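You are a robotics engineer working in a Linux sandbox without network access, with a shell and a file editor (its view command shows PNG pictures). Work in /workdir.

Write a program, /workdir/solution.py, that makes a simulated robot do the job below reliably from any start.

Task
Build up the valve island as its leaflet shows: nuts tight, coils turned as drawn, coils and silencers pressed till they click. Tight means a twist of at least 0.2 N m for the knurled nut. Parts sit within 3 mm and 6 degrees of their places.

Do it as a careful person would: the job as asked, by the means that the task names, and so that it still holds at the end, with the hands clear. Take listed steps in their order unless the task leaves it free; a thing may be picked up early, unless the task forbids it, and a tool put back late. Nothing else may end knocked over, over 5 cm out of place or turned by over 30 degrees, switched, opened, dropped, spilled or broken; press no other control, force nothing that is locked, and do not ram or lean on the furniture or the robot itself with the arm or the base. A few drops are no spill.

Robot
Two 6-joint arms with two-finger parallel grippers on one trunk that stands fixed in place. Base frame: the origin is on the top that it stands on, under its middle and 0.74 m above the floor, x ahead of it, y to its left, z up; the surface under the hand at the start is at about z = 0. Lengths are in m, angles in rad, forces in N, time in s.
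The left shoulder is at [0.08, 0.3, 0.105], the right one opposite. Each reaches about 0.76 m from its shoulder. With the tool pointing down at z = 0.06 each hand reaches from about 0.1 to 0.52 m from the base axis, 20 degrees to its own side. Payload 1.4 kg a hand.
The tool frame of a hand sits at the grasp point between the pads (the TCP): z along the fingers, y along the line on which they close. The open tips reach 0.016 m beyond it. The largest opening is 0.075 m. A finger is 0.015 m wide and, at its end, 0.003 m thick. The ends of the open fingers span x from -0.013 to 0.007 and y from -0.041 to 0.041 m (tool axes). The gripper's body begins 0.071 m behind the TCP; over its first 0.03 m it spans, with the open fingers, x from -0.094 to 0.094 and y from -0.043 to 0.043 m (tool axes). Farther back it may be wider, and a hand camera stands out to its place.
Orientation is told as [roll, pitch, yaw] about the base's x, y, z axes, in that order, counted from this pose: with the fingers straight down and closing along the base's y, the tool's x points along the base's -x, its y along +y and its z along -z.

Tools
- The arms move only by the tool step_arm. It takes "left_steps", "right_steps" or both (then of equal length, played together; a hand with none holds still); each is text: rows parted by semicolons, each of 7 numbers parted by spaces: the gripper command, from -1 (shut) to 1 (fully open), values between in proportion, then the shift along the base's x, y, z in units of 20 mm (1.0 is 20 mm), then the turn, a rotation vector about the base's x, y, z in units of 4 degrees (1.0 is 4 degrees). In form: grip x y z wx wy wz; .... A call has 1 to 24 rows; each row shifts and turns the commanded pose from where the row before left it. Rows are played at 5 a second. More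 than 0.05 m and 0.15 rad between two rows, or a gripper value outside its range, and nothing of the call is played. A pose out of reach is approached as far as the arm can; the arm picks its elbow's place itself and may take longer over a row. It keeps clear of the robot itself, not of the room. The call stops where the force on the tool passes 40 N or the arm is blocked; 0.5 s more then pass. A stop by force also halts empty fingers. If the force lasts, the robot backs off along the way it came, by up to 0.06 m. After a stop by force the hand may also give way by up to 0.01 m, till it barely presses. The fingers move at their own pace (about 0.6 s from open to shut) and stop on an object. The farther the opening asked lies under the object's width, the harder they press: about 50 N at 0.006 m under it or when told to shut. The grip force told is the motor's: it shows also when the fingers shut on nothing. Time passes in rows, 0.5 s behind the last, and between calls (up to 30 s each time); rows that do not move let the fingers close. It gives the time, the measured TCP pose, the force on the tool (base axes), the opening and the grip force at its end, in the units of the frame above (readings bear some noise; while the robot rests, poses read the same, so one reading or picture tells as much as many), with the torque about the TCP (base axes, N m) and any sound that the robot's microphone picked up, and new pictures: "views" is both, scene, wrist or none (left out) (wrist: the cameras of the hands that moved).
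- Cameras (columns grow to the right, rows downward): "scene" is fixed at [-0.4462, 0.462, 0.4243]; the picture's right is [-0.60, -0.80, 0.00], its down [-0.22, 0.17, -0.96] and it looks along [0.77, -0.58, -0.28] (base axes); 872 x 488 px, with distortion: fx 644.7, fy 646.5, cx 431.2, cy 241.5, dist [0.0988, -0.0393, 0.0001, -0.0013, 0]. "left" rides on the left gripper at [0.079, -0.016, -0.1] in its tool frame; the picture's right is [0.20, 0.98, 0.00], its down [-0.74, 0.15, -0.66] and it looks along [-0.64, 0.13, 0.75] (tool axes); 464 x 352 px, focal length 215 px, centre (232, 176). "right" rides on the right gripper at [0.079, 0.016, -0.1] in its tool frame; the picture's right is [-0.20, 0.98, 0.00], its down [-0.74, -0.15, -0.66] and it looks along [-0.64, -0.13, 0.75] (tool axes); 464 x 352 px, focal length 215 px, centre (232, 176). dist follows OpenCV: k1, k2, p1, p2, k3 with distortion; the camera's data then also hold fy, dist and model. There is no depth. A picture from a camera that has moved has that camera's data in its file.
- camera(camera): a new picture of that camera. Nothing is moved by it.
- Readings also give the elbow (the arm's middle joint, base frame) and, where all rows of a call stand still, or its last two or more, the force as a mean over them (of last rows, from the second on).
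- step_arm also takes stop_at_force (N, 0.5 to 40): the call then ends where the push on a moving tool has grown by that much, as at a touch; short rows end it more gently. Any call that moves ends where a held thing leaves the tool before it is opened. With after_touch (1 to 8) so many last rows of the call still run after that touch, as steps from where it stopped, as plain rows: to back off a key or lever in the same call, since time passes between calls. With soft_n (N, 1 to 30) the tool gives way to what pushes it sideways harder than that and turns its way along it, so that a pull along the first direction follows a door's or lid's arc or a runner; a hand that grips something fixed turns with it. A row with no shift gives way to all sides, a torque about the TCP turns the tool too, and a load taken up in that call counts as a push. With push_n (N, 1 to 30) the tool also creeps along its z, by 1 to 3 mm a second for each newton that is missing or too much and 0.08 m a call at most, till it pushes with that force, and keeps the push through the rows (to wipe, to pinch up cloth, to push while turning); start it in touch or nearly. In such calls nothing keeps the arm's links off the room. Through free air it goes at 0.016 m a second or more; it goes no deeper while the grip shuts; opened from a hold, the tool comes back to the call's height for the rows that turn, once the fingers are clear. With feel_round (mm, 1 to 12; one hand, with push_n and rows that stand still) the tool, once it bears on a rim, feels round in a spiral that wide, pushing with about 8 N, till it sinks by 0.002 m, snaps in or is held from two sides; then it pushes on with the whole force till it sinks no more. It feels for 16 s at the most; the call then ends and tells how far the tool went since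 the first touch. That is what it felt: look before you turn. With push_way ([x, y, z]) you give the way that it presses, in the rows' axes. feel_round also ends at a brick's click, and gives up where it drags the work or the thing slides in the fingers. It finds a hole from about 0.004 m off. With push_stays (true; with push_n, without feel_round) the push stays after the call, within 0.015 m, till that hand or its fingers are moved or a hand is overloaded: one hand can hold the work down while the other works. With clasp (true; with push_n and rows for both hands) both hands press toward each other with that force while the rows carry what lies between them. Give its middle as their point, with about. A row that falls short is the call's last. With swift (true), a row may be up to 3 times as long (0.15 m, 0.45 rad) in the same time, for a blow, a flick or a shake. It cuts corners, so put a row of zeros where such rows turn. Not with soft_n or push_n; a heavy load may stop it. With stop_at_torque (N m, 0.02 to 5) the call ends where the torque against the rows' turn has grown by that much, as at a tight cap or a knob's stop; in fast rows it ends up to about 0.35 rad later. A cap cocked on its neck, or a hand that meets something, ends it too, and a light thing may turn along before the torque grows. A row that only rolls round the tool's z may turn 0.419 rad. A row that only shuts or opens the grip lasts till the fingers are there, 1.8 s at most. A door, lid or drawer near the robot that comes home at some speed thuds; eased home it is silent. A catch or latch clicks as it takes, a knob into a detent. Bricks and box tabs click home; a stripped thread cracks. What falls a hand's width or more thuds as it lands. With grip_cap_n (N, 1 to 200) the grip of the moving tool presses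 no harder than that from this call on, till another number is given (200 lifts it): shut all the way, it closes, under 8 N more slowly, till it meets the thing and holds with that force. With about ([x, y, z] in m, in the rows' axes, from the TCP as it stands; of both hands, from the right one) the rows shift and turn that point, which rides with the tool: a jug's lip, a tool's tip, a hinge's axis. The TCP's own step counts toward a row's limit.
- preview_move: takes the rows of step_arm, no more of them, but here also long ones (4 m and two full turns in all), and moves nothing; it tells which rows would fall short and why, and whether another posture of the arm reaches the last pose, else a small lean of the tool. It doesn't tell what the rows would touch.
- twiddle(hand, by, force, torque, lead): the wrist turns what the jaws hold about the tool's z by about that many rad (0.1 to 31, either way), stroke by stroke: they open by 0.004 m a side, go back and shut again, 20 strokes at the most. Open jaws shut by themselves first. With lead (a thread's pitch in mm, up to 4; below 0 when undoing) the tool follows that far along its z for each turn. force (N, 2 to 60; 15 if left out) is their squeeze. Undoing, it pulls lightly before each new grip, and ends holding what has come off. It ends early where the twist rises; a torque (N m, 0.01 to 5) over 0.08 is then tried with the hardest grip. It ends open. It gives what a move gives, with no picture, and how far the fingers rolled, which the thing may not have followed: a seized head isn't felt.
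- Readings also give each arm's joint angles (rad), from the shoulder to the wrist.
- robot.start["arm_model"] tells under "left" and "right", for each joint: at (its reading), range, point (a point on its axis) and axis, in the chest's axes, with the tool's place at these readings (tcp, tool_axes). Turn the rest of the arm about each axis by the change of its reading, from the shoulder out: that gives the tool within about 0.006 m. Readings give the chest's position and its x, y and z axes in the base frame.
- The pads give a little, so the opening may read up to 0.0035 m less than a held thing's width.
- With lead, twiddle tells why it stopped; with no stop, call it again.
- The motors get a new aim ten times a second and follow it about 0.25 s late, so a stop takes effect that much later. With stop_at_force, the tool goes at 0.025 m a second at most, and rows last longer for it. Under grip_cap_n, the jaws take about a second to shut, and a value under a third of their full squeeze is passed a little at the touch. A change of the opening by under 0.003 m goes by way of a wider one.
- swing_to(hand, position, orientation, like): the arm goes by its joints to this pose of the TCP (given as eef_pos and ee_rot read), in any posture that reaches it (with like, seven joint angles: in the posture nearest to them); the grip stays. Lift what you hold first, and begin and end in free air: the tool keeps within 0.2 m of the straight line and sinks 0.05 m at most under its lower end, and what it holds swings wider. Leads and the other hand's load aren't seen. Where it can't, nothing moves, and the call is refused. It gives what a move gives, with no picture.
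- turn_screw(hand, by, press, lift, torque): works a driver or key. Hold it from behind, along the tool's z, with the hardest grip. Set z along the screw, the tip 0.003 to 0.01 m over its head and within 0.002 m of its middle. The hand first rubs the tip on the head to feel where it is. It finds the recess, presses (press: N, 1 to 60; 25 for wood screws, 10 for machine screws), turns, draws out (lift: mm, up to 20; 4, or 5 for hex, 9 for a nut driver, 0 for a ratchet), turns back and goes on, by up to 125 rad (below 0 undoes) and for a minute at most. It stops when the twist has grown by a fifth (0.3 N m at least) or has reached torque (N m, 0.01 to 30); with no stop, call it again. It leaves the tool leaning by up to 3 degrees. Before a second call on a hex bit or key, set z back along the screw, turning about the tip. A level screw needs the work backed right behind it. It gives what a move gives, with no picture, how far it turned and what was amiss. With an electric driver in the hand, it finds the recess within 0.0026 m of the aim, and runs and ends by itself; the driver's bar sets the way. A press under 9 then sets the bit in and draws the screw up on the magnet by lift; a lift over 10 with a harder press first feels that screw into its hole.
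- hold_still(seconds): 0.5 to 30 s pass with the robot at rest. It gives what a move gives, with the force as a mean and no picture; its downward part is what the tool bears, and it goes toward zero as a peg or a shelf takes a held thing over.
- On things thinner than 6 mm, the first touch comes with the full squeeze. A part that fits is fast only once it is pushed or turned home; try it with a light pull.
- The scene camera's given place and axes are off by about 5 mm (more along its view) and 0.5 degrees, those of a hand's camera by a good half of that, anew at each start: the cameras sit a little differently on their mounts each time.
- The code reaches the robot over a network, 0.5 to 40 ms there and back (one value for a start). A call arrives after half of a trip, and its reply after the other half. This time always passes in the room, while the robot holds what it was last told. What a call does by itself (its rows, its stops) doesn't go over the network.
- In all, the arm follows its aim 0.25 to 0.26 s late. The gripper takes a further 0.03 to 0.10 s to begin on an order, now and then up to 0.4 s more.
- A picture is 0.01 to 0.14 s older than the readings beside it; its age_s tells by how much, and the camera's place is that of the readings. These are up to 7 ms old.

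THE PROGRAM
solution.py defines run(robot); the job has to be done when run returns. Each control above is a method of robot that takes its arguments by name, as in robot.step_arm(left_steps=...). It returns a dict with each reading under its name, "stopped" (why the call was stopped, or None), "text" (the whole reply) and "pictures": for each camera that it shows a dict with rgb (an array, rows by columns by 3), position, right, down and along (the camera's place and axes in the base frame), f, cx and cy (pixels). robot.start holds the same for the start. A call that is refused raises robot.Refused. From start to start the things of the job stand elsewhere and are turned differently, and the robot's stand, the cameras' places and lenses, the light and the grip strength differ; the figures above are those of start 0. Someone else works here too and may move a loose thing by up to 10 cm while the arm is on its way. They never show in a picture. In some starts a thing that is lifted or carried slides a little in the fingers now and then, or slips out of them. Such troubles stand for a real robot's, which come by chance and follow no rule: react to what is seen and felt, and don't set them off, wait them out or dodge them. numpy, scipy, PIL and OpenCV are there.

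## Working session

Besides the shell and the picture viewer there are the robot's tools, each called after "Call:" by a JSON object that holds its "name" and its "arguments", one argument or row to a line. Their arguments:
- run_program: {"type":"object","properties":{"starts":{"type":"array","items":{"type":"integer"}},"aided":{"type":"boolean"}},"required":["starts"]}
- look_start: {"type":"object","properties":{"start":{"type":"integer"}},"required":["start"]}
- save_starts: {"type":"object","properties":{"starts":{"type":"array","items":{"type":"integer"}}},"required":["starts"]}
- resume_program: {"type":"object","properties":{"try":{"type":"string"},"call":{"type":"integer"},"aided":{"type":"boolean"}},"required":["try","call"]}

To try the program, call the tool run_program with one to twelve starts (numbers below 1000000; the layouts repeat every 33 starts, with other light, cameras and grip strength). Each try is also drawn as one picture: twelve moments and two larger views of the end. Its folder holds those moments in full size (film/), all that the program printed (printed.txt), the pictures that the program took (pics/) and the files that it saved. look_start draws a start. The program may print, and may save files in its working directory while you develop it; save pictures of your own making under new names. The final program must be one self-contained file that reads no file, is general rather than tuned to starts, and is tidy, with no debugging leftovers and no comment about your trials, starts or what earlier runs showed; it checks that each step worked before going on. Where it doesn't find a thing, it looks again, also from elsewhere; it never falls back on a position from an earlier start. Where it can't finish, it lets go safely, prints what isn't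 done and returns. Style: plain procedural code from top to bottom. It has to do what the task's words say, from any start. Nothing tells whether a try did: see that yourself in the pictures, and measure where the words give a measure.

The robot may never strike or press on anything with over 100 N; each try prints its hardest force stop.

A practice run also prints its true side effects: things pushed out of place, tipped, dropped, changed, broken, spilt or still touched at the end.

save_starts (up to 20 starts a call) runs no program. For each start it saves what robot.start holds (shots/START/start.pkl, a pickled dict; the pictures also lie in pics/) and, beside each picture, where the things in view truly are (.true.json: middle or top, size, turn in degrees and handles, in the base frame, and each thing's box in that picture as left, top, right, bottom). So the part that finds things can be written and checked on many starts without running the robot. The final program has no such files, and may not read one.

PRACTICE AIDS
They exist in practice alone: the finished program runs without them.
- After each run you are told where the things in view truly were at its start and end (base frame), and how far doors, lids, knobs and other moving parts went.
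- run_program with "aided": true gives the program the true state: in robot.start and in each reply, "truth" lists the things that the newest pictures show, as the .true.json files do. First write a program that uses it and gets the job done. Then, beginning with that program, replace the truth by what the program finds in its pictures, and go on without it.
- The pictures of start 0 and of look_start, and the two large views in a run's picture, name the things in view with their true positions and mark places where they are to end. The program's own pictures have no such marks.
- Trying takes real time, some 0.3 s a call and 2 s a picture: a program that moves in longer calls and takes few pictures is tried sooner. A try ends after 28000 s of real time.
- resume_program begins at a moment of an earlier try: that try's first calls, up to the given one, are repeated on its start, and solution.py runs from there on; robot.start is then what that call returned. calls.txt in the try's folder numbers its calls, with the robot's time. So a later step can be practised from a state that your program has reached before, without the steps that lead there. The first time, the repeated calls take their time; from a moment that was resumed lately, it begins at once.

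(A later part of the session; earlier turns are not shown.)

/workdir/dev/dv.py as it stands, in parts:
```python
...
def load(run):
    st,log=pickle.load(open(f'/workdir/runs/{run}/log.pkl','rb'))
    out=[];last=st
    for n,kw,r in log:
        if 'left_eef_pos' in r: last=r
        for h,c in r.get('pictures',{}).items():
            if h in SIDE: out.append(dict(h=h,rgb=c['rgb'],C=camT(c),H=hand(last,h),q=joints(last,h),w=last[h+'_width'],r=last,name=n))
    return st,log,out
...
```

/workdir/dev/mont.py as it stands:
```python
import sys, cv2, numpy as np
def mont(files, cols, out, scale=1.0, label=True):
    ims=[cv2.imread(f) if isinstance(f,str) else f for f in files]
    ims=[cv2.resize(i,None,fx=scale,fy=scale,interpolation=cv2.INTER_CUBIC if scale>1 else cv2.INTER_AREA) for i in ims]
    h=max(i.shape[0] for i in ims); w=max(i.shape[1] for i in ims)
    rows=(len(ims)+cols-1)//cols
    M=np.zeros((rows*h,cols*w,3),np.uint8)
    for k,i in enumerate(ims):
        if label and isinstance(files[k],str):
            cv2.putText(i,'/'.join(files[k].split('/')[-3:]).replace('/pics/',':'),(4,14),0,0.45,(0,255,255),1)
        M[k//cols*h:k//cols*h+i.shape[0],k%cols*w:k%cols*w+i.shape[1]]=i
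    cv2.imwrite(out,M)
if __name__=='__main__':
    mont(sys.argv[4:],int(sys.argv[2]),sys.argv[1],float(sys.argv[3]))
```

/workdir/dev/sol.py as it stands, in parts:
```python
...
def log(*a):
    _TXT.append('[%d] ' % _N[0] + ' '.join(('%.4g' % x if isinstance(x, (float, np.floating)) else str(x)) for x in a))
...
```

```bash
cd /workdir && cat dev/build.py dev/devhooks.py dev/expbase.py dev/exp4.py
```

```text
import sys,glob,re
# usage: build.py [final] [extra files...]
final='final' in sys.argv[1:]
s=''.join(open(f).read() for f in sorted(glob.glob('/workdir/src/*.py'))+[a for a in sys.argv[1:] if a!='final'])
if final:
    s=''.join(l for l in s.splitlines(True) if not l.rstrip().endswith('# DEV'))
    s=re.sub(r',\n +}\n','}\n',s).rstrip()+'\n'
else:
    s+='\n'+open('/workdir/dev/devhooks.py').read()
    open('/workdir/dev/sol.py','w').write(s)
open('/workdir/solution.py','w').write(s)
import pickle as _pk, time as _time, traceback as _tb
np.set_printoptions(precision=2, suppress=True, linewidth=200)
_LOG = []
_TXT = []
_N = [0]
def log(*a):
    _TXT.append('[%d] ' % _N[0] + ' '.join(('%.4g' % x if isinstance(x, (float, np.floating)) else str(x)) for x in a))
def mm(d):
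    return np.r_[np.array(d[:3]) * 1e3, np.degrees(d[3:])].round(1)
def show(name, view, *fits, k=2):
    im = cv2.resize(np.ascontiguousarray(view['rgb'][:, :, ::-1]), None, fx=k, fy=k, interpolation=cv2.INTER_CUBIC)
    for f in fits:
        if f and 'uv' in f:
            for p, g in zip(f['uv'], f['met']):
                cv2.circle(im, tuple(((p + 0.5) * k - 0.5).round().astype(int)), 1, (0, 255, 0) if g else (255, 0, 255), -1)
    cv2.imwrite('v%04d_%s.jpg' % (_N[0], name), im)
class _Spy:
    def __init__(s, r):
        s._r = r; s.start = r.start; s.Refused = r.Refused; s.truth = r.start.get('truth')
    def __getattr__(s, n):
        def f(**kw):
            _N[0] += 1
            r = getattr(s._r, n)(**kw)
            s.truth = r.get('truth', s.truth)
            _LOG.append((_N[0], n, kw, {k: v for k, v in r.items() if k != 'pictures'}))
            extra = {k: v for k, v in r.items() if not (k.startswith(('left_', 'right_', 'chest', 'left joints', 'right joints')) or k in ('text', 'clock', 'pictures', 'truth', 'taken')) and v is not None}
            if extra: log('   <' + n + '>', extra)
            return r
        return f
def _strip(x):
    if isinstance(x, dict): return {k: _strip(v) for k, v in x.items() if k not in ('robot', 'image', 'tones')}
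    if isinstance(x, list): return [_strip(v) for v in x]
    return x
_SNAP = {}
def snap():
    _SNAP[_N[0]] = _pk.dumps((_strip(ARMS), _strip({k: v for k, v in WORLD.items() if k != 'views'})))
_run = run
def run(robot):
    t = _time.time()
    try:
        _run(_Spy(robot))
    except Exception:
        log(_tb.format_exc()); print(_tb.format_exc()[-700:])
    log('real s', _time.time() - t, 'cpu', _time.process_time())
    open('log.txt', 'w').write('\n'.join(_TXT) + '\n')
    _pk.dump((robot.start, _LOG, _strip(ARMS), _strip(WORLD), _SNAP), open('log.pkl', 'wb'))
def cal_views(h,P,n,rng):
    out=[];space=room(h)
    for _ in range(20000):
        R=rz(rng.uniform(-np.pi,np.pi))@rx(rng.normal(0,0.15))@ry(rng.normal(0,0.2))
        uv=np.array([rng.uniform(190,270),rng.uniform(70,120)])
        ray=R@MOUNTS[h][:3,:3]@np.append((uv-CENTRE)/FOCAL,1);ray/=norm(ray)
        T=frame(R,P-ray*rng.uniform(.16,.26)-R@MOUNTS[h][:3,3]);q=reach(h,T,.08)
        if q is None or T[2,3]<.11 or T[0,3]>0.36 or clearance(space,q)<0.03: continue
        out.append(q)
        if len(out)==n: break
    return sorted(out,key=lambda q:q[5])
def truth_pose(t):
    k=t['name'].split()[-1]
    return frame(rz(np.radians(t['yaw']+90)),t['centre'][:2]+[0])@shift(-0.008 if k=='coil' else 0)
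def park(h): return travel(h,np.array([SIDE[h]*0.9,0.1,1.35,1.4,0,0]))
def setup(robot,hands):
    begin(robot)
    tr=robot.start['truth']
    st=[t for t in tr if t['name']=='silencer stand'][0]['centre']
    M0=WORLD['M0']=WORLD['manifold']=shift(st[0]-0.075,st[1]-0.225,0.032)
    rng=np.random.default_rng(0)
    for h in hands:
        V=[look(h,robot.start['pictures'][h])]
        park(OTHER[h])
        for q in cal_views(h,M0[:3,3],8,rng):
            travel(h,q,0.03);V.append(look(h))
        calibrate_mount(h,V)
        for v in V:
            f=find_manifold(v)
            if f: add_sighting(v,f)
    calibrate()
    log('M',mm(delta(M0,WORLD['manifold'])),[np.degrees(a['offsets']) for a in ARMS.values()],np.round([s['misfit'] for s in WORLD['sightings']],1))
    for t in tr:
        k=t['name'].split()[-1]
        if k in SHAPES: WORLD['parts'].append(dict(kind=k,colour=t['name'].split()[0],pose=WORLD['manifold']@inv(M0)@truth_pose(t),state='loose'))
def cover(view,but=(),held=True):
    C=inv(camera_pose(view));m=np.zeros(SIZE,np.uint8);arm=ARMS[view['hand']]
    for p in WORLD['parts']:
        if p['state']=='placed' and not any(p is b for b in but): paint(m,SHAPES[p['kind']]['solids'],C@p['pose'])
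    if held and arm['held']: paint(m,SHAPES[arm['held']['kind']]['solids'],inv(arm['mount'])@arm['held']['in_hand'])
    return grown(m,3)|view['mask']
def pick(h,part,G,width):
    k=part['kind'];yaw=0.01 if k in('nut','silencer') else 5
    travel(h,reach(h,shift(z=0.06)@part['pose']@G))
    for z in (0.03,0):
        v=look(h);C=camera_pose(v)
        f=fit(v['image'],v['mask'],SHAPES[k],inv(C)@part['pose'],spread(10,10,1,.4,.4,yaw),(10,8,5,3,2,2))
        d=delta(part['pose'],C@f['pose']);log('part',k,mm(d),f['score'],f['seen']);show('pick',v,f)
        part['pose']=moved(part['pose'],d*[1,1,0,0,0,1])
        ARMS[h]['grip']=width
        glide(h,shift(z=z)@part['pose']@G)
    grip(h,0)
    part['in_hand']=inv(hand_pose(h))@part['pose'];part['state']='held';ARMS[h]['held']=part
    log('in hand by kin',mm(delta(inv(G),part['in_hand'])))
    part['in_hand'][1,3]=0
    inhand(h,look(h),G)
    glide(h,shift(z=0.06)@part['pose']@G)
    inhand(h,look(h),G)
def inhand(h,v,G):
    arm=ARMS[h];part=arm['held'];k=part['kind']
    f=fit(v['image'],v['mask'],SHAPES[k],inv(arm['mount'])@part['in_hand'],spread(2,1,2,.5,3,.01 if k in('nut','silencer') else .5),(6,4,3,2,2))
    part['in_hand']=arm['mount']@f['pose']
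    log('in hand',mm(delta(inv(G),part['in_hand'])),f['score'],f['seen'],'sd',mm(np.sqrt(np.diag(np.linalg.inv(f['information']+np.eye(6))))))
    return f
def observe(h,G,goal,name):
    v=look(h);f=inhand(h,v,G);C=camera_pose(v);M=WORLD['manifold']
    m=fit(v['image'],cover(v),SHAPES['manifold'],inv(C)@M,spread(1.5,1.5,1.5,.5,.5,.5),(5,3,2,2))
    rel=inv(m['pose'])@f['pose']
    log(name,'manifold vs kin',mm(delta(M,C@m['pose'])),m['score'],m['count'],'PART vs goal',mm(delta(goal,rel)));show(name,v,f,m)
    return rel
def align(h,G,goal,n=5):
    M=WORLD['manifold'];arm=ARMS[h]
    for i in range(n):
        rel=observe(h,G,goal,'align');d=delta(goal,rel)
        if norm(d[:2])<0.0004 and norm(d[3:])<0.01 or i==n-1: break
        K=arm['held']['in_hand']
        play(h,[arm['aim']@K@moved(np.eye(4),-d*(1 if i==0 else .7))@inv(K)])
def tr(robot,name):
    log('TRUTH',[(t['name'],(np.array(t['centre'])-WORLD['M0'][:3,3]).round(3).tolist(),t['yaw'],t['tilt'],t['foot_top_z']) for t in robot.truth if t['name'].endswith(name) and abs(t['centre'][0]-WORLD['M0'][0,3])<.07 and abs(t['centre'][1]-WORLD['M0'][1,3])<.13])
def near(kind,x,y): return min((p for p in WORLD['parts'] if p['kind']==kind and p['state']=='loose'),key=lambda p:norm(p['pose'][:2,3]-(x,y)))
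def down(h,G,seat,name,fmax,step=0.003,n=14):
    arm=ARMS[h]
    for i in range(n):
        r=play(h,[arm['aim']@shift(z=-step)])
        observe(h,G,seat,'down')
        if arm['force'][2]>fmax or r['stopped']: break
    tr(WORLD['robot'],name)
def run(robot):
    h='left';setup(robot,[h]);M=WORLD['manifold'];arm=ARMS[h]
    part=[p for p in WORLD['parts'] if p['colour']=='red'][0]
    G=shift(-0.012,0,0.024)
    pick(h,part,G,0.05)
    seat=shift(0,-0.05,0)
    travel(h,reach(h,M@seat@shift(z=0.055)@G))
    glide(h,M@seat@shift(z=0.044)@inv(part['in_hand']))
    align(h,G,seat@shift(z=0.044))
    play(h,[arm['aim']@shift(z=-0.004*i) for i in range(1,13)])
    grip(h,0.04);arm['held']=None;part.update(state='placed',pose=M@seat)
    glide(h,hand_pose(h)@shift(z=0.06));look(h);tr(robot,'valve')
    log('======== NUT')
    part=near('nut',0.187,0.233);G=shift(-0.002,0,0.0185);part['pose'][:3,:3]=np.eye(3)
    pick(h,part,G,0.05)
    seat=shift(-0.014,-0.05,0.028)
    travel(h,reach(h,M@seat@shift(z=0.035)@G))
    glide(h,M@seat@shift(z=0.016)@inv(part['in_hand']))
    align(h,G,seat@shift(z=0.016))
    down(h,G,seat,'nut',8)
    snap()
    for i in range(6):
        r=note(robot.twiddle(hand=h,by=6.3,lead=1.25,torque=0.3));arm['aim']=arm['read'];arm['grip']=arm['width']
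        log('twiddle',r['clock'],arm['force'],arm['torque'],arm['width'],mm(delta(M@seat@G,hand_pose(h))));show('tw',look(h));tr(robot,'nut')
        if r['stopped']: break
    grip(h,0.04);arm['held']=None;part.update(state='placed',pose=M@seat)
    glide(h,hand_pose(h)@shift(z=0.05));look(h);tr(robot,'nut')
    log('======== COIL')
    part=near('coil',0.169,0);G=shift(-0.002,0,0.024)
    pick(h,part,G,0.05)
    seat=shift(0.028,-0.05,0.028)
    travel(h,reach(h,M@seat@shift(z=0.04)@G))
    glide(h,M@seat@shift(z=0.028)@inv(part['in_hand']))
    align(h,G,seat@shift(z=0.028))
    down(h,G,seat,'coil',25,0.004)
    grip(h,0.04);arm['held']=None;part.update(state='placed',pose=M@seat)
    glide(h,hand_pose(h)@shift(z=0.04));look(h);tr(robot,'coil')
    log('======== SILENCER')
    part=near('silencer',0.178,0.43);G=shift(-0.002,0,0.036);part['pose'][:3,:3]=rz(0.8)
    pick(h,part,G,0.045)
    seat=shift(0,0.094,-0.012)
    travel(h,reach(h,M@seat@shift(z=0.04)@G))
    glide(h,M@seat@shift(z=0.016)@inv(part['in_hand']))
    align(h,G,seat@shift(z=0.016))
    down(h,G,seat,'silencer',25)
    grip(h,0.04);arm['held']=None;part.update(state='placed',pose=M@seat)
    glide(h,hand_pose(h)@shift(z=0.05));look(h);tr(robot,'silencer')
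```

```bash
cd /workdir && ls runs/006_start1 | head -100 | tr '\n' ' '; sed 's/  */ /g' runs/006_start1/log.txt | grep -v 'in hand' | awk '/======== NUT/{p=1} p' | cut -c1-260 | head -150
```

```text
calls.txt film film.png log.pkl log.txt pics printed.txt solution.py v0020_pick.jpg v0022_pick.jpg v0030_align.jpg v0032_align.jpg v0034_align.jpg v0036_align.jpg v0038_align.jpg v0044_pick.jpg v0046_pick.jpg v0054_align.jpg v0056_align.jpg v0058_align.jpg v0060_down.jpg v0062_down.jpg v0064_down.jpg v0066_down.jpg v0068_down.jpg v0070_tw.jpg v0072_tw.jpg v0074_tw.jpg v0079_pick.jpg v0081_pick.jpg v0089_align.jpg v0091_align.jpg v0093_align.jpg v0095_align.jpg v0097_align.jpg v0099_down.jpg v0101_down.jpg v0103_down.jpg v0105_down.jpg v0107_down.jpg v0109_down.jpg v0111_down.jpg v0113_down.jpg v0115_down.jpg v0117_down.jpg v0119_down.jpg v0121_down.jpg v0123_down.jpg v0125_down.jpg v0131_pick.jpg v0133_pick.jpg v0141_align.jpg v0143_align.jpg v0145_align.jpg v0147_align.jpg v0149_down.jpg v0151_down.jpg v0153_down.jpg v0155_down.jpg v0157_down.jpg v0159_down.jpg v0161_down.jpg v0163_down.jpg v0165_down.jpg [42] ======== NUT
[43] <step_arm> {'stops so far': '1, the hardest at 52 N'}
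[43] play left 16 {} lag [ 1.7 0.8 -0.4 0.6 0.2 0.1] F [ 0.6 -1.1 0. ] T [-0.03 0.05 -0.01] w 0.04 0.1
[44] part nut [-0.6 1. -0. 0. -0. 0. ] 0.75 1
[45] <step_arm> {'stops so far': '1, the hardest at 52 N'}
[45] play left 2 {} lag [0.5 1.5 1.8 0.5 0.1 0.2] F [ 0.3 -1.8 1.4] T [0.04 0.04 0.03] w 0.0499 0.1
[46] part nut [ 0.1 -0.7 -0.4 0. 0. 0. ] 0.7732 1
[47] <step_arm> {'stops so far': '1, the hardest at 52 N'}
[47] play left 2 {} lag [ 0.3 1.8 -0.1 0.5 0.2 0.1] F [ 0. -1.4 1.7] T [-0.01 0.05 0. ] w 0.0499 0.1
[48] <step_arm> {'stops so far': '1, the hardest at 52 N'}
[48] play left 1 {} lag [-0.3 2.8 -0.3 0.9 0.3 -0. ] F [-0.3 1.1 0. ] T [ 0. 0.02 -0.03] w 0.0246 59.1
[50] <step_arm> {'stops so far': '1, the hardest at 52 N'}
[50] play left 3 {} lag [ 0.2 1.6 -0.8 0.9 0.2 -0.2] F [-1.2 0.9 -2.6] T [ 0. -0.07 -0.04] w 0.0246 58.9
[52] <step_arm> {'stops so far': '1, the hardest at 52 N'}
[52] play left 14 {} lag [ 1.2 1. 0.5 1. -0. 0.2] F [-2.2 1.5 -2.4] T [ 0.02 0.01 -0.03] w 0.0246 59.1
[53] <step_arm> {'stops so far': '1, the hardest at 52 N'}
[53] play left 1 {} lag [0.7 1.5 0.1 0.7 0.2 0.1] F [0.3 0.5 0.8] T [ 0.01 0.02 -0.02] w 0.0246 58.8
[54] align manifold vs kin [-0.4 -0.8 0.4 -0.3 0.2 -0.1] 0.7955 634 PART vs goal [ 1.3 2.2 -0.9 1. 0.7 0.3]
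[55] <step_arm> {'stops so far': '1, the hardest at 52 N'}
[55] play left 1 {} lag [ 0.5 2.3 -1.4 0.9 0.2 -0.1] F [ 1.5 0.1 -0.2] T [0.01 0.02 0. ] w 0.0246 58.3
[56] align manifold vs kin [-0.4 -1.6 0.4 -0.4 0.1 -0.3] 0.7839 624 PART vs goal [-0.1 1.5 -1.6 0.3 -0.2 -0.1]
[57] <step_arm> {'stops so far': '1, the hardest at 52 N'}
[57] play left 1 {} lag [ 0.2 2.3 -1.2 1. 0. -0.1] F [ 0.6 0.1 -1.8] T [ 0. 0.01 -0.01] w 0.0246 58.9
[58] align manifold vs kin [-0.6 -1.3 0.8 -0.3 0.3 -0.2] 0.7694 614 PART vs goal [ 0.1 0.3 -1.1 0. -0.3 -0.2]
[59] <step_arm> {'stops so far': '1, the hardest at 52 N'}
[59] play left 1 {} lag [ 0. 2.4 -0.4 1. -0.1 -0.1] F [ 3. -1.6 -0.1] T [ 0.01 -0.01 0.02] w 0.0246 58.5
[60] down manifold vs kin [-0.4 -1.2 0.6 -0.3 0.1 -0.2] 0.7928 635 PART vs goal [ 0.2 0.4 12.8 0. -0.8 -0.2]
[61] <step_arm> {'stops so far': '1, the hardest at 52 N'}
[61] play left 1 {} lag [ 0.5 2. 0.1 0.9 -0.2 -0.1] F [ 0.8 -0.2 0.9] T [ 0. 0.01 -0.04] w 0.0246 58.9
[62] down manifold vs kin [-0.4 -1.1 0.5 -0.3 0.2 -0.2] 0.7801 628 PART vs goal [ 1.1 0.2 10. -0.1 -1.1 -0.2]
[63] <step_arm> {'stops so far': '1, the hardest at 52 N'}
[63] play left 1 {} lag [ 1.2 1.6 0.3 0.8 -0.5 -0.1] F [ 1. -0.5 1.2] T [-0.01 -0.07 -0.01] w 0.0246 58.9
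[64] down manifold vs kin [-0.6 -1.1 0.6 -0.4 0.3 -0.2] 0.7674 627 PART vs goal [ 2.3 0.1 6.8 -0.2 -2. -0.2]
[65] <step_arm> {'stops so far': '1, the hardest at 52 N'}
[65] play left 1 {} lag [ 0.9 1.3 1.3 0.9 -0.5 -0.1] F [ 3.9 -1.7 6.7] T [-0.03 0.08 0.04] w 0.0246 58.9
[66] down manifold vs kin [-0.8 -1.5 0.3 -0.3 0.3 -0.2] 0.7721 637 PART vs goal [ 2.6 0.4 4.8 -0.1 -1.9 -0.2]
[67] <step_arm> {'stops so far': '1, the hardest at 52 N'}
[67] play left 1 {} lag [ 1.2 1.9 3.9 0.8 -0.5 0. ] F [ 2.7 -1.4 13.8] T [0.05 0.03 0.03] w 0.0246 58.6
[68] down manifold vs kin [-0.7 -0.9 0. -0.3 0.4 -0.1] 0.7673 633 PART vs goal [ 3.1 0.5 4.4 -0.3 -2.4 -0.2]
[68] TRUTH [('knurled nut', [-0.014, -0.05, 0.043], -106.0, 0, [0.067, 0.084])]
[69] <twiddle> {'stops so far': '1, the hardest at 52 N', 'fingers rolled': 6.301, 'strokes': 4}
[69] twiddle 113 [ 2.1 -1.2 0.8] [-0.01 0. 0.01] 0.0751 [-0.2 -0.8 13.5 0.8 0.1 0. ]
[70] TRUTH [('knurled nut', [-0.014, -0.05, 0.042], -104.0, 0, [0.066, 0.082])]
[71] <twiddle> {'stops so far': '1, the hardest at 52 N', 'fingers rolled': 6.301, 'strokes': 4}
[71] twiddle 186.4 [1.3 1.3 0.4] [-0.06 -0.01 0.02] 0.0751 [ 0.6 -0. 14.8 1. 0.3 -1. ]
[72] TRUTH [('knurled nut', [-0.014, -0.05, 0.041], -98.0, 0, [0.065, 0.081])]
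[73] <twiddle> {'stopped': 'the grip shut on nothing', 'stops so far': '1, the hardest at 52 N', 'fingers rolled': 2.443, 'strokes': 2}
[73] twiddle 214.3 [ 0.3 0.7 -0.3] [-0.01 -0.01 -0.01] 0 [ 2.7 0.3 17.9 1.1 -0.4 39.3]
[74] TRUTH [('knurled nut', [-0.014, -0.05, 0.041], 122.0, 0, [0.065, 0.081])]
[75] <step_arm> {'stops so far': '1, the hardest at 52 N'}
[75] play left 1 {} lag [ 0.1 1.9 0.1 0.4 -0. -0.5] F [-0.2 0.9 -0.1] T [ 0.02 -0.01 -0.05] w 0.04 0
[76] <step_arm> {'stops so far': '1, the hardest at 52 N'}
[76] play left 3 {} lag [-0.3 -0.2 -0.6 0.1 0.1 -0.1] F [-2.2 1.1 -0.8] T [ 0.01 -0.02 0. ] w 0.04 0.1
[77] TRUTH [('knurled nut', [-0.014, -0.05, 0.041], 123.0, 0, [0.065, 0.081])]
[77] ======== COIL
[78] <step_arm> {'stops so far': '1, the hardest at 52 N'}
[78] play left 12 {} lag [ 1.9 -0.4 1.7 0. 0.2 -0.5] F [ 0. -0.6 0.9] T [ 0.01 -0.03 -0.02] w 0.04 0.1
[79] part coil [ 0.1 -1.4 0.8 -0. 0. 0.3] 0.9624 1
[80] <step_arm> {'stops so far': '1, the hardest at 52 N'}
[80] play left 2 {} lag [ 0.9 -1. -0.7 -0. 0.2 -0.2] F [-0.5 -0.4 0.1] T [ 0.05 -0.01 0.01] w 0.0499 0
[81] part coil [-0. -0.2 1.3 -0.1 0.1 -0.5] 0.8312 1
[82] <step_arm> {'stops so far': '1, the hardest at 52 N'}
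[82] play left 2 {} lag [-0.3 0.1 0.2 0. 0.3 -0.2] F [ 0.6 -0.1 0.5] T [0.03 0. 0. ] w 0.0499 0.1
[83] <step_arm> {'stops so far': '1, the hardest at 52 N'}
[83] play left 1 {} lag [-0.2 0.5 -0.3 0. 0.2 -0. ] F [ 1. 0.2 -0.3] T [ 0.01 -0.01 0. ] w 0.0275 59
[85] <step_arm> {'stops so far': '1, the hardest at 52 N'}
[85] play left 3 {} lag [ 0.7 -0.1 -1.8 0.2 0.1 -0. ] F [ 0.2 1.3 -1.5] T [-0.04 -0.01 0.02] w 0.0275 59.2
[87] <step_arm> {'stops so far': '1, the hardest at 52 N'}
[87] play left 17 {} lag [ 1.5 0.9 -1.8 -0.1 -0.3 -0.1] F [ 2.6 -1.6 0.6] T [ 0.03 -0.01 0.02] w 0.0275 59
[88] <step_arm> {'stops so far': '1, the hardest at 52 N'}
[88] play left 1 {} lag [ 2.3 -0.6 -2. -0.1 -0. -0.1] F [0. 0.4 1.1] T [-0.02 0.05 0.02] w 0.0275 59.3
[89] align manifold vs kin [ 0.1 -0.3 0.5 -0.2 -0. -0.1] 0.8906 627 PART vs goal [ 2.4 -0.4 -3. 0.1 -0.1 -0. ]
[90] <step_arm> {'stops so far': '1, the hardest at 52 N'}
[90] play left 1 {} lag [ 2.5 -0.3 -2.7 -0. -0.1 -0.2] F [ 1.2 0. -0.6] T [-0.01 -0.02 0. ] w 0.0275 59
[91] align manifold vs kin [-0.4 -0.5 0.9 -0.3 -0.1 -0.2] 0.904 659 PART vs goal [ 0.9 0.4 -1.2 0.1 -0.1 -0.1]
[92] <step_arm> {'stops so far': '1, the hardest at 52 N'}
[92] play left 1 {} lag [ 2.5 -0.1 -2.1 -0.1 -0.2 -0.4] F [ 0.9 -0.7 -0.6] T [0. 0. 0.] w 0.0275 59
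[93] align manifold vs kin [-0.4 -0.9 0.9 -0.4 -0. -0.3] 0.9106 662 PART vs goal [ 0.4 0.6 0.3 0.1 -0.2 -0.1]
[94] <step_arm> {'stops so far': '1, the hardest at 52 N'}
[94] play left 1 {} lag [ 2.2 0.8 -0.9 0. -0.3 -0.3] F [ 3.7 -2.3 0.3] T [0. 0.03 0.02] w 0.0275 59.1
[95] align manifold vs kin [-0.5 -0.6 0.8 -0.4 -0.1 -0.1] 0.9106 662 PART vs goal [-0.1 0.6 1.4 0.1 -0.1 -0.1]
[96] <step_arm> {'stops so far': '1, the hardest at 52 N'}
[96] play left 1 {} lag [ 1.4 -0. -0.1 0.2 -0. -0.1] F [-0.7 0.9 -1.1] T [ 0.01 0.04 -0.03] w 0.0275 59.2
[97] align manifold vs kin [-0.8 -0.9 0.8 -0.2 -0. -0.3] 0.911 665 PART vs goal [-0.7 -0. 1.1 0.1 0.2 0.3]
[98] <step_arm> {'stops so far': '1, the hardest at 52 N'}
[98] play left 1 {} lag [ 0.9 -0.1 -0.2 0.3 0.1 -0.1] F [ 0.7 -0.1 0.9] T [0.03 0.02 0.01] w 0.0275 59.5
[99] down manifold vs kin [-0.6 -1. 0.4 -0.3 -0. -0.3] 0.8975 674 PART vs goal [-1.4 0.3 25.4 0.2 0.3 0.3]
[100] <step_arm> {'stops so far': '1, the hardest at 52 N'}
[100] play left 1 {} lag [ 0.3 0.1 -0.4 0.3 0.3 -0. ] F [-1.3 2. -0.7] T [ 0.02 -0.01 -0.01] w 0.0275 58.9
[101] down manifold vs kin [-0.4 -1. 0.9 -0.3 -0. -0.1] 0.8927 682 PART vs goal [-2.3 0.8 20.7 0.3 0.6 0.3]
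[102] <step_arm> {'stops so far': '1, the hardest at 52 N'}
[102] play left 1 {} lag [ 1. 0.5 -0.2 0.3 0.2 0.1] F [0.8 0.7 0.1] T [ 0.05 0.02 -0.02] w 0.0275 59
[103] down manifold vs kin [-0.1 -0.2 0.4 -0.3 -0. -0. ] 0.8967 686 PART vs goal [-1.9 0.6 17.4 0.2 0.4 0.3]
[104] <step_arm> {'stops so far': '1, the hardest at 52 N'}
[104] play left 1 {} lag [ 0.2 0.3 -0.6 0.3 0.2 0.1] F [1.4 0. 0.2] T [ 0.01 0.04 -0.01] w 0.0275 58.8
[105] down manifold vs kin [-0.1 -0.4 0.6 -0.4 -0.1 -0. ] 0.8818 679 PART vs goal [-2.7 1. 12.8 0.3 0.5 0.3]
[106] <step_arm> {'stops so far': '1, the hardest at 52 N'}
[106] play left 1 {} lag [0.3 0.8 0.2 0.3 0.3 0.1] F [-0.9 0. -1.7] T [ 0.02 0.01 -0.04] w 0.0275 59.1
[107] down manifold vs kin [ 0. -0.4 0.6 -0.4 -0.1 0. ] 0.8728 679 PART vs goal [-2.9 1.7 9.7 0.3 0.6 0.3]
[108] <step_arm> {'stops so far': '1, the hardest at 52 N'}
[108] play left 1 {} lag [1.3 0.7 0.5 0.3 0.1 0.1] F [-0.5 -0.7 0.2] T [-0.02 0. 0.03] w 0.0275 58.9
[109] down manifold vs kin [ 0.2 -0.1 0.4 -0.3 -0.1 0. ] 0.8786 673 PART vs goal [-2. 1.6 6.3 0.2 0.5 0.2]
[110] <step_arm> {'stops so far': '1, the hardest at 52 N'}
[110] play left 1 {} lag [1.1 0.5 0.8 0.3 0.1 0.1] F [-1.2 0.2 0.8] T [ 0.01 0.02 -0.03] w 0.0275 58.7
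[111] down manifold vs kin [ 0. -0. 0.7 -0.3 -0.1 0. ] 0.8685 680 PART vs goal [-1.9 1.6 2.3 0.3 0.3 0.3]
[112] <step_arm> {'stops so far': '1, the hardest at 52 N'}
[112] play left 1 {} lag [ 0.5 -0.1 1.4 0.3 0.2 0.1] F [ 0.4 -1.3 0. ] T [0.02 0.02 0. ] w 0.0275 58.7
[113] down manifold vs kin [-0. -0.7 0.5 -0.4 -0. 0. ] 0.8615 684 PART vs goal [-2.5 2. -0.9 0.3 0.3 0.3]
[114] <step_arm> {'stops so far': '1, the hardest at 52 N'}
[114] play left 1 {} lag [-0.5 0.7 -0.4 0.3 0.2 0.1] F [ 0.5 -0.4 0.7] T [0.02 0.05 0.02] w 0.0275 59.6
[115] down manifold vs kin [ 0.2 -0.1 0.6 -0.4 -0.1 0. ] 0.8878 712 PART vs goal [-4. 2.7 -6.6 0.4 0.5 0.3]
[116] <step_arm> {'stops so far': '1, the hardest at 52 N'}
[116] play left 1 {} lag [-0.3 0.2 0.2 0.3 0.1 0.1] F [ 0. -0.6 0.4] T [0.01 0.01 0. ] w 0.0275 59.1
[117] down manifold vs kin [ 0.4 -0.4 0.5 -0.4 -0.1 0. ] 0.8575 692 PART vs goal [-4.1 2.6 -9.8 0.4 0.5 0.3]
[118] <step_arm> {'stops so far': '1, the hardest at 52 N'}
[118] play left 1 {} lag [-0.6 0.1 0.6 0.3 0.1 0.1] F [ 0.3 -0.5 0.1] T [ 0. -0.01 0.01] w 0.0275 59.3
[119] down manifold vs kin [ 0.1 -0.2 0.6 -0.4 -0.2 0. ] 0.862 706 PART vs goal [ -4.7 2.6 -13. 0.4 0.8 0.4]
[120] <step_arm> {'stops so far': '1, the hardest at 52 N'}
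[120] play left 1 {} lag [-0.6 -0.4 0.7 0.1 0.1 0.1] F [-0.2 -0.2 0.5] T [ 0. 0.02 -0.03] w 0.0275 58.8
[121] down manifold vs kin [-0. -0.4 0.3 -0.5 -0.1 0. ] 0.852 708 PART vs goal [ -4.8 2.5 -16.5 0.3 0.9 0.4]
[122] <step_arm> {'stops so far': '1, the hardest at 52 N'}
[122] play left 1 {} lag [-0.4 -0.9 0.7 0.1 0.1 0.1] F [-0.4 -0.2 -0.4] T [ 0.01 0.02 -0.01] w 0.0275 59
[123] down manifold vs kin [ 0. -0.5 0.3 -0.5 -0.1 0. ] 0.8463 705 PART vs goal [ -5.2 2.3 -20. 0.3 1.1 0.4]
[124] <step_arm> {'stops so far': '1, the hardest at 52 N'}
[124] play left 1 {} lag [-0.2 -1.2 0.5 0.3 0.1 0.1] F [ 0.1 0.6 -0.2] T [0.01 0. 0.02] w 0.0275 59.1
[125] down manifold vs kin [ 0.1 -0.5 0.6 -0.4 -0.1 0. ] 0.8401 704 PART vs goal [ -4.4 2.2 -25.2 0.3 1.3 0.6]
[125] TRUTH [('solenoid coil', [0.032, -0.047, 0.016], -90.0, 0, [0.035, 0.061])]
[126] <step_arm> {'stops so far': '1, the hardest at 52 N'}
[126] play left 1 {} lag [-0.5 -1.3 0.1 0.2 0.1 -0.2] F [0.5 0.4 0.3] T [0.03 0.01 0. ] w 0.0406 0
[127] <step_arm> {'stops so far': '1, the hardest at 52 N'}
[127] play left 3 {} lag [ 0.4 -0.5 -2.7 0.1 0.1 -0.3] F [ 0.9 -0.3 -1. ] T [-0.03 -0.02 -0.02] w 0.0406 0.1
[128] TRUTH [('solenoid coil', [0.032, -0.047, 0.013], -91.0, 0, [0.032, 0.058])]
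[128] ======== SILENCER
[129] <step_arm> {'stops so far': '1, the hardest at 52 N'}
[129] play left 24 {} lag [-0.6 0.8 0.5 -0. -0.1 -0.1] F [1.9 1.4 1. ] T [0.01 0. 0.04] w 0.0406 0
[130] <step_arm> {'stops so far': '1, the hardest at 52 N'}
[130] play left 4 {} lag [-0.5 -0.7 -0.3 -0. 0.2 -0.2] F [-0.3 1. -0.2] T [-0.05 -0.02 -0.02] w 0.0406 0
[131] part silencer [-3.5 0.9 -0.1 0.1 -0. -0. ] 0.75 1
[132] <step_arm> {'stops so far': '1, the hardest at 52 N'}
[132] play left 2 {} lag [ 0.1 0.3 0.8 0.1 0. -0.1] F [0.4 0.7 0.7] T [-0.04 -0.01 0. ] w 0.0455 0.1
[133] part silencer [-0.1 1. -0.2 0.1 0. 0. ] 0.6471 1
[134] <step_arm> {'stops so far': '1, the hardest at 52 N'}
[134] play left 2 {} lag [ 0.3 0.6 1.2 0.1 0. -0.1] F [ 1.4 -0.8 1.3] T [-0.02 0.01 0. ] w 0.0455 0
[135] <step_arm> {'stops so far': '1, the hardest at 52 N'}
[135] play left 1 {} lag [ 0.2 0.5 1.3 0.1 0. -0.1] F [-0.3 -0.9 0.6] T [ 0.03 -0.03 -0.01] w 0.0145 59.3
[137] <step_arm> {'stops so far': '1, the hardest at 52 N'}
[137] play left 3 {} lag [-0.3 0.9 -0. 0.1 0.1 -0. ] F [ 0.1 0.4 -1.2] T [0.02 0. 0.01] w 0.0145 58.7
[139] <step_arm> {'stops so far': '1, the hardest at 52 N'}
[139] play left 17 {} lag [-0.8 0.7 -1.3 -0.1 0.3 -0.1] F [ 1.5 -1.1 -0.4] T [ 0.03 0. -0.01] w 0.0145 58.8
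[140] <step_arm> {'stops so far': '1, the hardest at 52 N'}
```

```bash
cd /workdir && sed 's/  */ /g' runs/006_start1/log.txt | grep -v 'in hand' | grep -v "<step_arm> {'stops so far': '1, the hardest at 52 N'}" | awk '/^\[140\]/{p=1} p' | cut -c1-220; python3 - <<'E'
import pickle
s,L,A,W,S=pickle.load(open('runs/006_start1/log.pkl','rb'))
for n,name,kw,r in L:
    if name=='twiddle' or n in (160,162,164,68): print(n,name,kw,r['text'][:900].split('truth')[0],'\n')
E
```

```text
[140] play left 2 {} lag [-1.3 0.4 0.5 -0.1 -0.2 -0.1] F [2.2 0. 0.8] T [0.01 0. 0. ] w 0.0145 58.9
[141] align manifold vs kin [-1.5 -0.5 -1.3 0.3 0.1 -0.2] 0.7903 520 PART vs goal [ 0.2 1. 1. -0.5 0.2 0. ]
[142] play left 1 {} lag [-0.6 0.2 0.4 -0.3 0.1 -0.2] F [-0.4 1. 0.3] T [-0.01 0. 0. ] w 0.0145 58.9
[143] align manifold vs kin [-1.6 -0.8 -1. 0.3 0.1 -0.2] 0.816 532 PART vs goal [ 0.6 0. -1. -0.3 0.2 -0. ]
[144] play left 1 {} lag [-0.2 0.4 -0.3 -0.5 0.2 -0.2] F [0.3 0.5 1. ] T [-0.04 0.03 -0.01] w 0.0145 58.8
[145] align manifold vs kin [-1.6 -0.7 -1. 0.3 0.1 -0.2] 0.8083 527 PART vs goal [ 0.8 0. -1.4 -0.3 0.3 -0. ]
[146] play left 1 {} lag [-0.5 -0.3 -1. -0.2 0.1 -0.2] F [1.2 0.9 0.5] T [-0.03 0. 0. ] w 0.0145 59.2
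[147] align manifold vs kin [-1.6 -0.9 -1.1 0.4 0.1 -0.1] 0.8055 526 PART vs goal [ 0.1 -0.3 -1.7 0.1 0.2 -0.1]
[148] play left 1 {} lag [-0.6 -0.2 -0.6 -0.2 0. -0.2] F [1.5 0.2 0.2] T [ 0.02 0.07 -0.05] w 0.0145 59.2
[149] down manifold vs kin [-1.2 -0.5 -1.3 0.4 0.1 -0.1] 0.8025 524 PART vs goal [-0.4 -0.5 11.3 0.1 1. -0.1]
[150] play left 1 {} lag [ 0.5 0.7 -0.4 -0.3 -0.1 -0.1] F [-0.4 -0.5 0.4] T [ 0.01 0.01 -0.01] w 0.0145 58.9
[151] down manifold vs kin [-0.8 0.4 -1. 0.2 0.2 0. ] 0.807 531 PART vs goal [ 1. -0. 8.3 0.2 0.4 -0.1]
[152] play left 1 {} lag [ 1. 0.3 -0.1 -0.1 -0.2 -0.1] F [-0.7 -0.6 1.5] T [ 0.02 0.04 -0.04] w 0.0145 59.1
[153] down manifold vs kin [-1.1 -0.3 -1.2 0.2 0.2 0. ] 0.7961 527 PART vs goal [ 2. 0.8 5.8 0.5 -0.2 -0.1]
[154] play left 1 {} lag [ 0.9 0.2 0.2 -0.1 -0.2 -0.1] F [-0.1 -0.2 -0.3] T [0.01 0.03 0.03] w 0.0145 58.8
[155] down manifold vs kin [-1.3 -0.2 -1.1 0.3 0.2 -0. ] 0.8027 533 PART vs goal [ 2.1 0.7 2.7 0.6 -0.3 -0.2]
[156] play left 1 {} lag [ 0.9 -0.2 1.1 -0.1 -0.3 -0.1] F [-0.6 -0.5 1. ] T [0.05 0.01 0.01] w 0.0145 59.1
[157] down manifold vs kin [-1.5 -0.3 -0.9 0.2 0.4 -0. ] 0.7677 509 PART vs goal [ 2. 0.8 0.3 0.6 -0.1 -0.2]
[158] <step_arm> {'heard': 'snap', 'stops so far': '1, the hardest at 52 N'}
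[158] play left 1 {} lag [ 1.3 0.4 1.7 -0.1 -0.3 -0.1] F [1.1 0.5 4.3] T [-0.18 -0.2 0.05] w 0.0145 59.1
[159] down manifold vs kin [-1. 0.3 -0.9 0.2 0.5 0. ] 0.7421 492 PART vs goal [ 2. 1. -2.1 0.7 0.1 -0.2]
[160] play left 1 {} lag [ 1.1 0.3 4.1 -0.2 -0.3 -0. ] F [ 3.4 -0.9 14.7] T [-0.1 -0.14 0.09] w 0.0145 59.2
[161] down manifold vs kin [-1. 0.3 -1.4 0.2 0.5 0.1] 0.7266 481 PART vs goal [ 2.1 0.8 -2.4 0.6 0. -0.2]
[162] play left 1 {} lag [-0. 0.4 5.9 -0.2 -0.3 -0.1] F [ 3.9 -0.9 21.5] T [-0.16 -0.09 0.03] w 0.0145 59.1
[163] down manifold vs kin [-2. 0.2 -1.5 0.2 -1.9 -0.1] 0.5672 380 PART vs goal [ 0.8 1. -3.6 0.7 2.6 -0. ]
[164] play left 1 {} lag [-1.3 0.7 7.8 -0.3 -0.1 -0. ] F [ 4.4 -1.5 27.7] T [-0.16 -0.2 0.07] w 0.0145 59.4
[165] down manifold vs kin [-2.4 -0.2 2.1 -0.5 0.3 -0.1] 0.4083 267 PART vs goal [ 0.7 2.1 -7.2 1.2 0.5 -0. ]
[165] TRUTH [('silencer', [0.0, 0.094, 0.011], -18.0, 0, [0.021, 0.065])]
[166] play left 1 {} lag [-0.7 0.5 0.8 -0.4 0. 0. ] F [ 0.1 -0.7 1.5] T [-0.01 0.04 0. ] w 0.0406 0.2
[167] play left 3 {} lag [-1.5 -1.1 -0.4 0.1 -0.1 -0.2] F [-1.4 1.1 -1.5] T [-0.02 -0.01 -0.03] w 0.0406 0
[168] TRUTH [('silencer', [0.0, 0.094, 0.011], -18.0, 0, [0.021, 0.065])]
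[168] real s 171.1 cpu 5.21
68 camera {'camera': 'left'} taken 

69 twiddle {'hand': 'left', 'by': 6.3, 'lead': 1.25, 'torque': 0.3} clock: 113.0
left_eef_pos: [0.2799, 0.1362, 0.0927]
left_ee_rot: [0.091, 0.0, -0.061]
left_ft_force: [2.1, -1.2, 0.8]
left_mean force: [1.23, -0.46, 1.06]
left_torque: [-0.01, 0.0, 0.01]
left_width: 0.0751
left_grasp_force: 0.2
left_joint angles: [0.604, 0.201, 0.0, 1.735, 1.253, 1.649, 0.546]
left_elbow: [0.1198, 0.2588, 0.3641]
right_eef_pos: [0.2505, -0.5417, 0.2137]
right_ee_rot: [-0.004, -0.291, -0.897]
right_ft_force: [-0.3, 0.7, 0.4]
right_mean force: [0.26, -0.12, 0.06]
right_torque: [0.02, -0.03, -0.01]
right_width: 0.0751
right_grasp_force: 0.1
right_joint angles: [-0.901, 0.094, 0.0, 1.358, 1.4, 1.573, -0.003]
right_elbow: [0.0881, -0.3352, 0.3679]
chest position: [-0.0001, 0.0001, 0.1051]
chest axes: [[1.0, 0.0, 0.0], [0.0, 1.0, 0.0], [0.0, 0.0, 1.0]]
stops so far: 1, the hardest at 52 N
fingers rolled: 6.301
strokes: 4 

71 twiddle {'hand': 'left', 'by': 6.3, 'lead': 1.25, 'torque': 0.3} clock: 186.4
left_eef_pos: [0.2808, 0.137, 0.0941]
left_ee_rot: [0.094, 0.005, -0.079]
left_ft_force: [1.3, 1.3, 0.4]
left_mean force: [0.2, 0.1, 0.13]
left_torque: [-0.06, -0.01, 0.02]
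left_width: 0.0751
left_grasp_force: 0.0
left_joint angles: [0.602, 0.206, 0.0, 1.724, 1.262, 1.649, 0.527]
left_elbow: [0.1211, 0.2581, 0.363]
right_eef_pos: [0.2505, -0.5416, 0.2138]
right_ee_rot: [-0.004, -0.291, -0.897]
right_ft_force: [0.3, 0.0, 0.3]
right_mean force: [0.09, -0.04, 0.11]
right_torque: [-0.02, 0.01, -0.01]
right_width: 0.0751
right_grasp_force: 0.1
right_joint angles: [-0.901, 0.094, 0.0, 1.358, 1.4, 1.573, -0.003]
right_elbow: [0.0881, -0.3352, 0.3679]
chest position: [-0.0001, 0.0001, 0.1051]
chest axes: [[1.0, 0.0, 0.0], [0.0, 1.0, 0.0], [0.0, 0.0, 1.0]]
stops so far: 1, the hardest at 52 N
fingers rolled: 6.301
strokes: 4 

73 twiddle {'hand': 'left', 'by': 6.3, 'lead': 1.25, 'torque': 0.3} clock: 214.3
left_eef_pos: [0.2806, 0.1369, 0.0952]
left_ee_rot: [0.077, -0.058, 0.622]
left_ft_force: [0.3, 0.7, -0.3]
left_mean force: [-0.81, 0.5, -0.52]
left_torque: [-0.01, -0.01, -0.01]
left_width: 0.0
left_grasp_force: 2.9
left_joint angles: [0.541, 0.119, 0.0, 1.81, 1.26, 1.655, 1.166]
left_elbow: [0.104, 0.2739, 0.367]
right_eef_pos: [0.2505, -0.5417, 0.2138]
right_ee_rot: [-0.004, -0.291, -0.897]
right_ft_force: [0.4, -1.0, 0.2]
right_mean force: [-0.22, 0.12, 0.17]
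right_torque: [0.0, 0.0, -0.01]
right_width: 0.0751
right_grasp_force: 0.0
right_joint angles: [-0.901, 0.094, 0.0, 1.358, 1.4, 1.573, -0.003]
right_elbow: [0.0881, -0.3352, 0.3679]
chest position: [-0.0001, 0.0001, 0.1051]
chest axes: [[1.0, 0.0, 0.0], [0.0, 1.0, 0.0], [0.0, 0.0, 1.0]]
stops so far: 1, the hardest at 52 N
fingers rolled: 2.443
strokes: 2
stopped: the grip shut on nothing 

160 step_arm {'left_steps': '-1.0000 -0.0066 0.0139 -0.1492 0.0000 0.0000 0.0000'} clock: 268.0
left_eef_pos: [0.2879, 0.2785, 0.0597]
left_ee_rot: [0.087, 0.044, -0.064]
left_ft_force: [3.4, -0.9, 14.7]
left_torque: [-0.1, -0.14, 0.09]
left_width: 0.0145
left_grasp_force: 59.2
left_joint angles: [0.14, 0.086, 0.0, 2.011, 1.096, 1.655, 0.075]
left_elbow: [0.102, 0.294, 0.3682]
right_eef_pos: [0.2505, -0.5417, 0.2138]
right_ee_rot: [-0.004, -0.291, -0.897]
right_ft_force: [-0.1, -0.9, 0.2]
right_torque: [0.0, 0.0, 0.0]
right_width: 0.0751
right_grasp_force: 0.0
right_joint angles: [-0.901, 0.094, 0.0, 1.358, 1.4, 1.573, -0.003]
right_elbow: [0.0881, -0.3352, 0.3679]
left joints allow a turn about the tool's z of: [2.269, -2.094]
chest position: [-0.0001, 0.0001, 0.1051]
chest axes: [[1.0, 0.0, 0.0001], [0.0, 1.0, 0.0001], [-0.0001, -0.0001, 1.0]]
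stops so far: 1, the hardest at 52 N 

162 step_arm {'left_steps': '-1.0000 -0.0066 0.0139 -0.1492 0.0000 0.0000 0.0000'} clock: 268.8
left_eef_pos: [0.2867, 0.2787, 0.0586]
left_ee_rot: [0.087, 0.045, -0.065]
left_ft_force: [3.9, -0.9, 21.5]
left_torque: [-0.16, -0.09, 0.03]
left_width: 0.0145
left_grasp_force: 59.1
left_joint angles: [0.14, 0.084, 0.0, 2.018, 1.093, 1.655, 0.075]
left_elbow: [0.102, 0.294, 0.3682]
right_eef_pos: [0.2505, -0.5417, 0.2138]
right_ee_rot: [-0.004, -0.291, -0.897]
right_ft_force: [0.4, -0.1, 0.1]
right_torque: [-0.06, 0.03, 0.01]
right_width: 0.0751
right_grasp_force: 0.1
right_joint angles: [-0.901, 0.094, 0.0, 1.358, 1.4, 1.573, -0.003]
right_elbow: [0.0881, -0.3352, 0.3679]
left joints allow a turn about the tool's z of: [2.269, -2.094]
chest position: [-0.0001, 0.0001, 0.1051]
chest axes: [[1.0, 0.0, 0.0002], [0.0, 1.0, 0.0002], [-0.0002, -0.0002, 1.0]]
stops so far: 1, the hardest at 52 N 

164 step_arm {'left_steps': '-1.0000 -0.0066 0.0139 -0.1492 0.0000 0.0000 0.0000'} clock: 269.6
left_eef_pos: [0.2854, 0.2792, 0.0576]
left_ee_rot: [0.085, 0.049, -0.064]
left_ft_force: [4.4, -1.5, 27.7]
left_torque: [-0.16, -0.2, 0.07]
left_width: 0.0145
left_grasp_force: 59.4
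left_joint angles: [0.138, 0.084, 0.0, 2.023, 1.091, 1.653, 0.075]
left_elbow: [0.102, 0.294, 0.3682]
right_eef_pos: [0.2505, -0.5417, 0.2138]
right_ee_rot: [-0.004, -0.291, -0.897]
right_ft_force: [-0.2, 0.8, 0.8]
right_torque: [0.01, 0.01, -0.03]
right_width: 0.0751
right_grasp_force: 0.0
right_joint angles: [-0.901, 0.094, 0.0, 1.358, 1.4, 1.573, -0.003]
right_elbow: [0.0881, -0.3352, 0.3679]
left joints allow a turn about the tool's z of: [2.269, -2.094]
chest position: [-0.0001, 0.0001, 0.1051]
chest axes: [[1.0, 0.0, 0.0003], [0.0, 1.0, 0.0003], [-0.0003, -0.0003, 1.0]]
stops so far: 1, the hardest at 52 N 
```

```bash
cd /workdir && python3 dev/mont.py /tmp/m.jpg 3 0.6 runs/006_start1/v0058_align.jpg runs/006_start1/v0068_down.jpg runs/006_start1/v0070_tw.jpg runs/006_start1/v0072_tw.jpg runs/006_start1/v0147_align.jpg runs/006_start1/v0165_down.jpg
```

```text
(no output)
```

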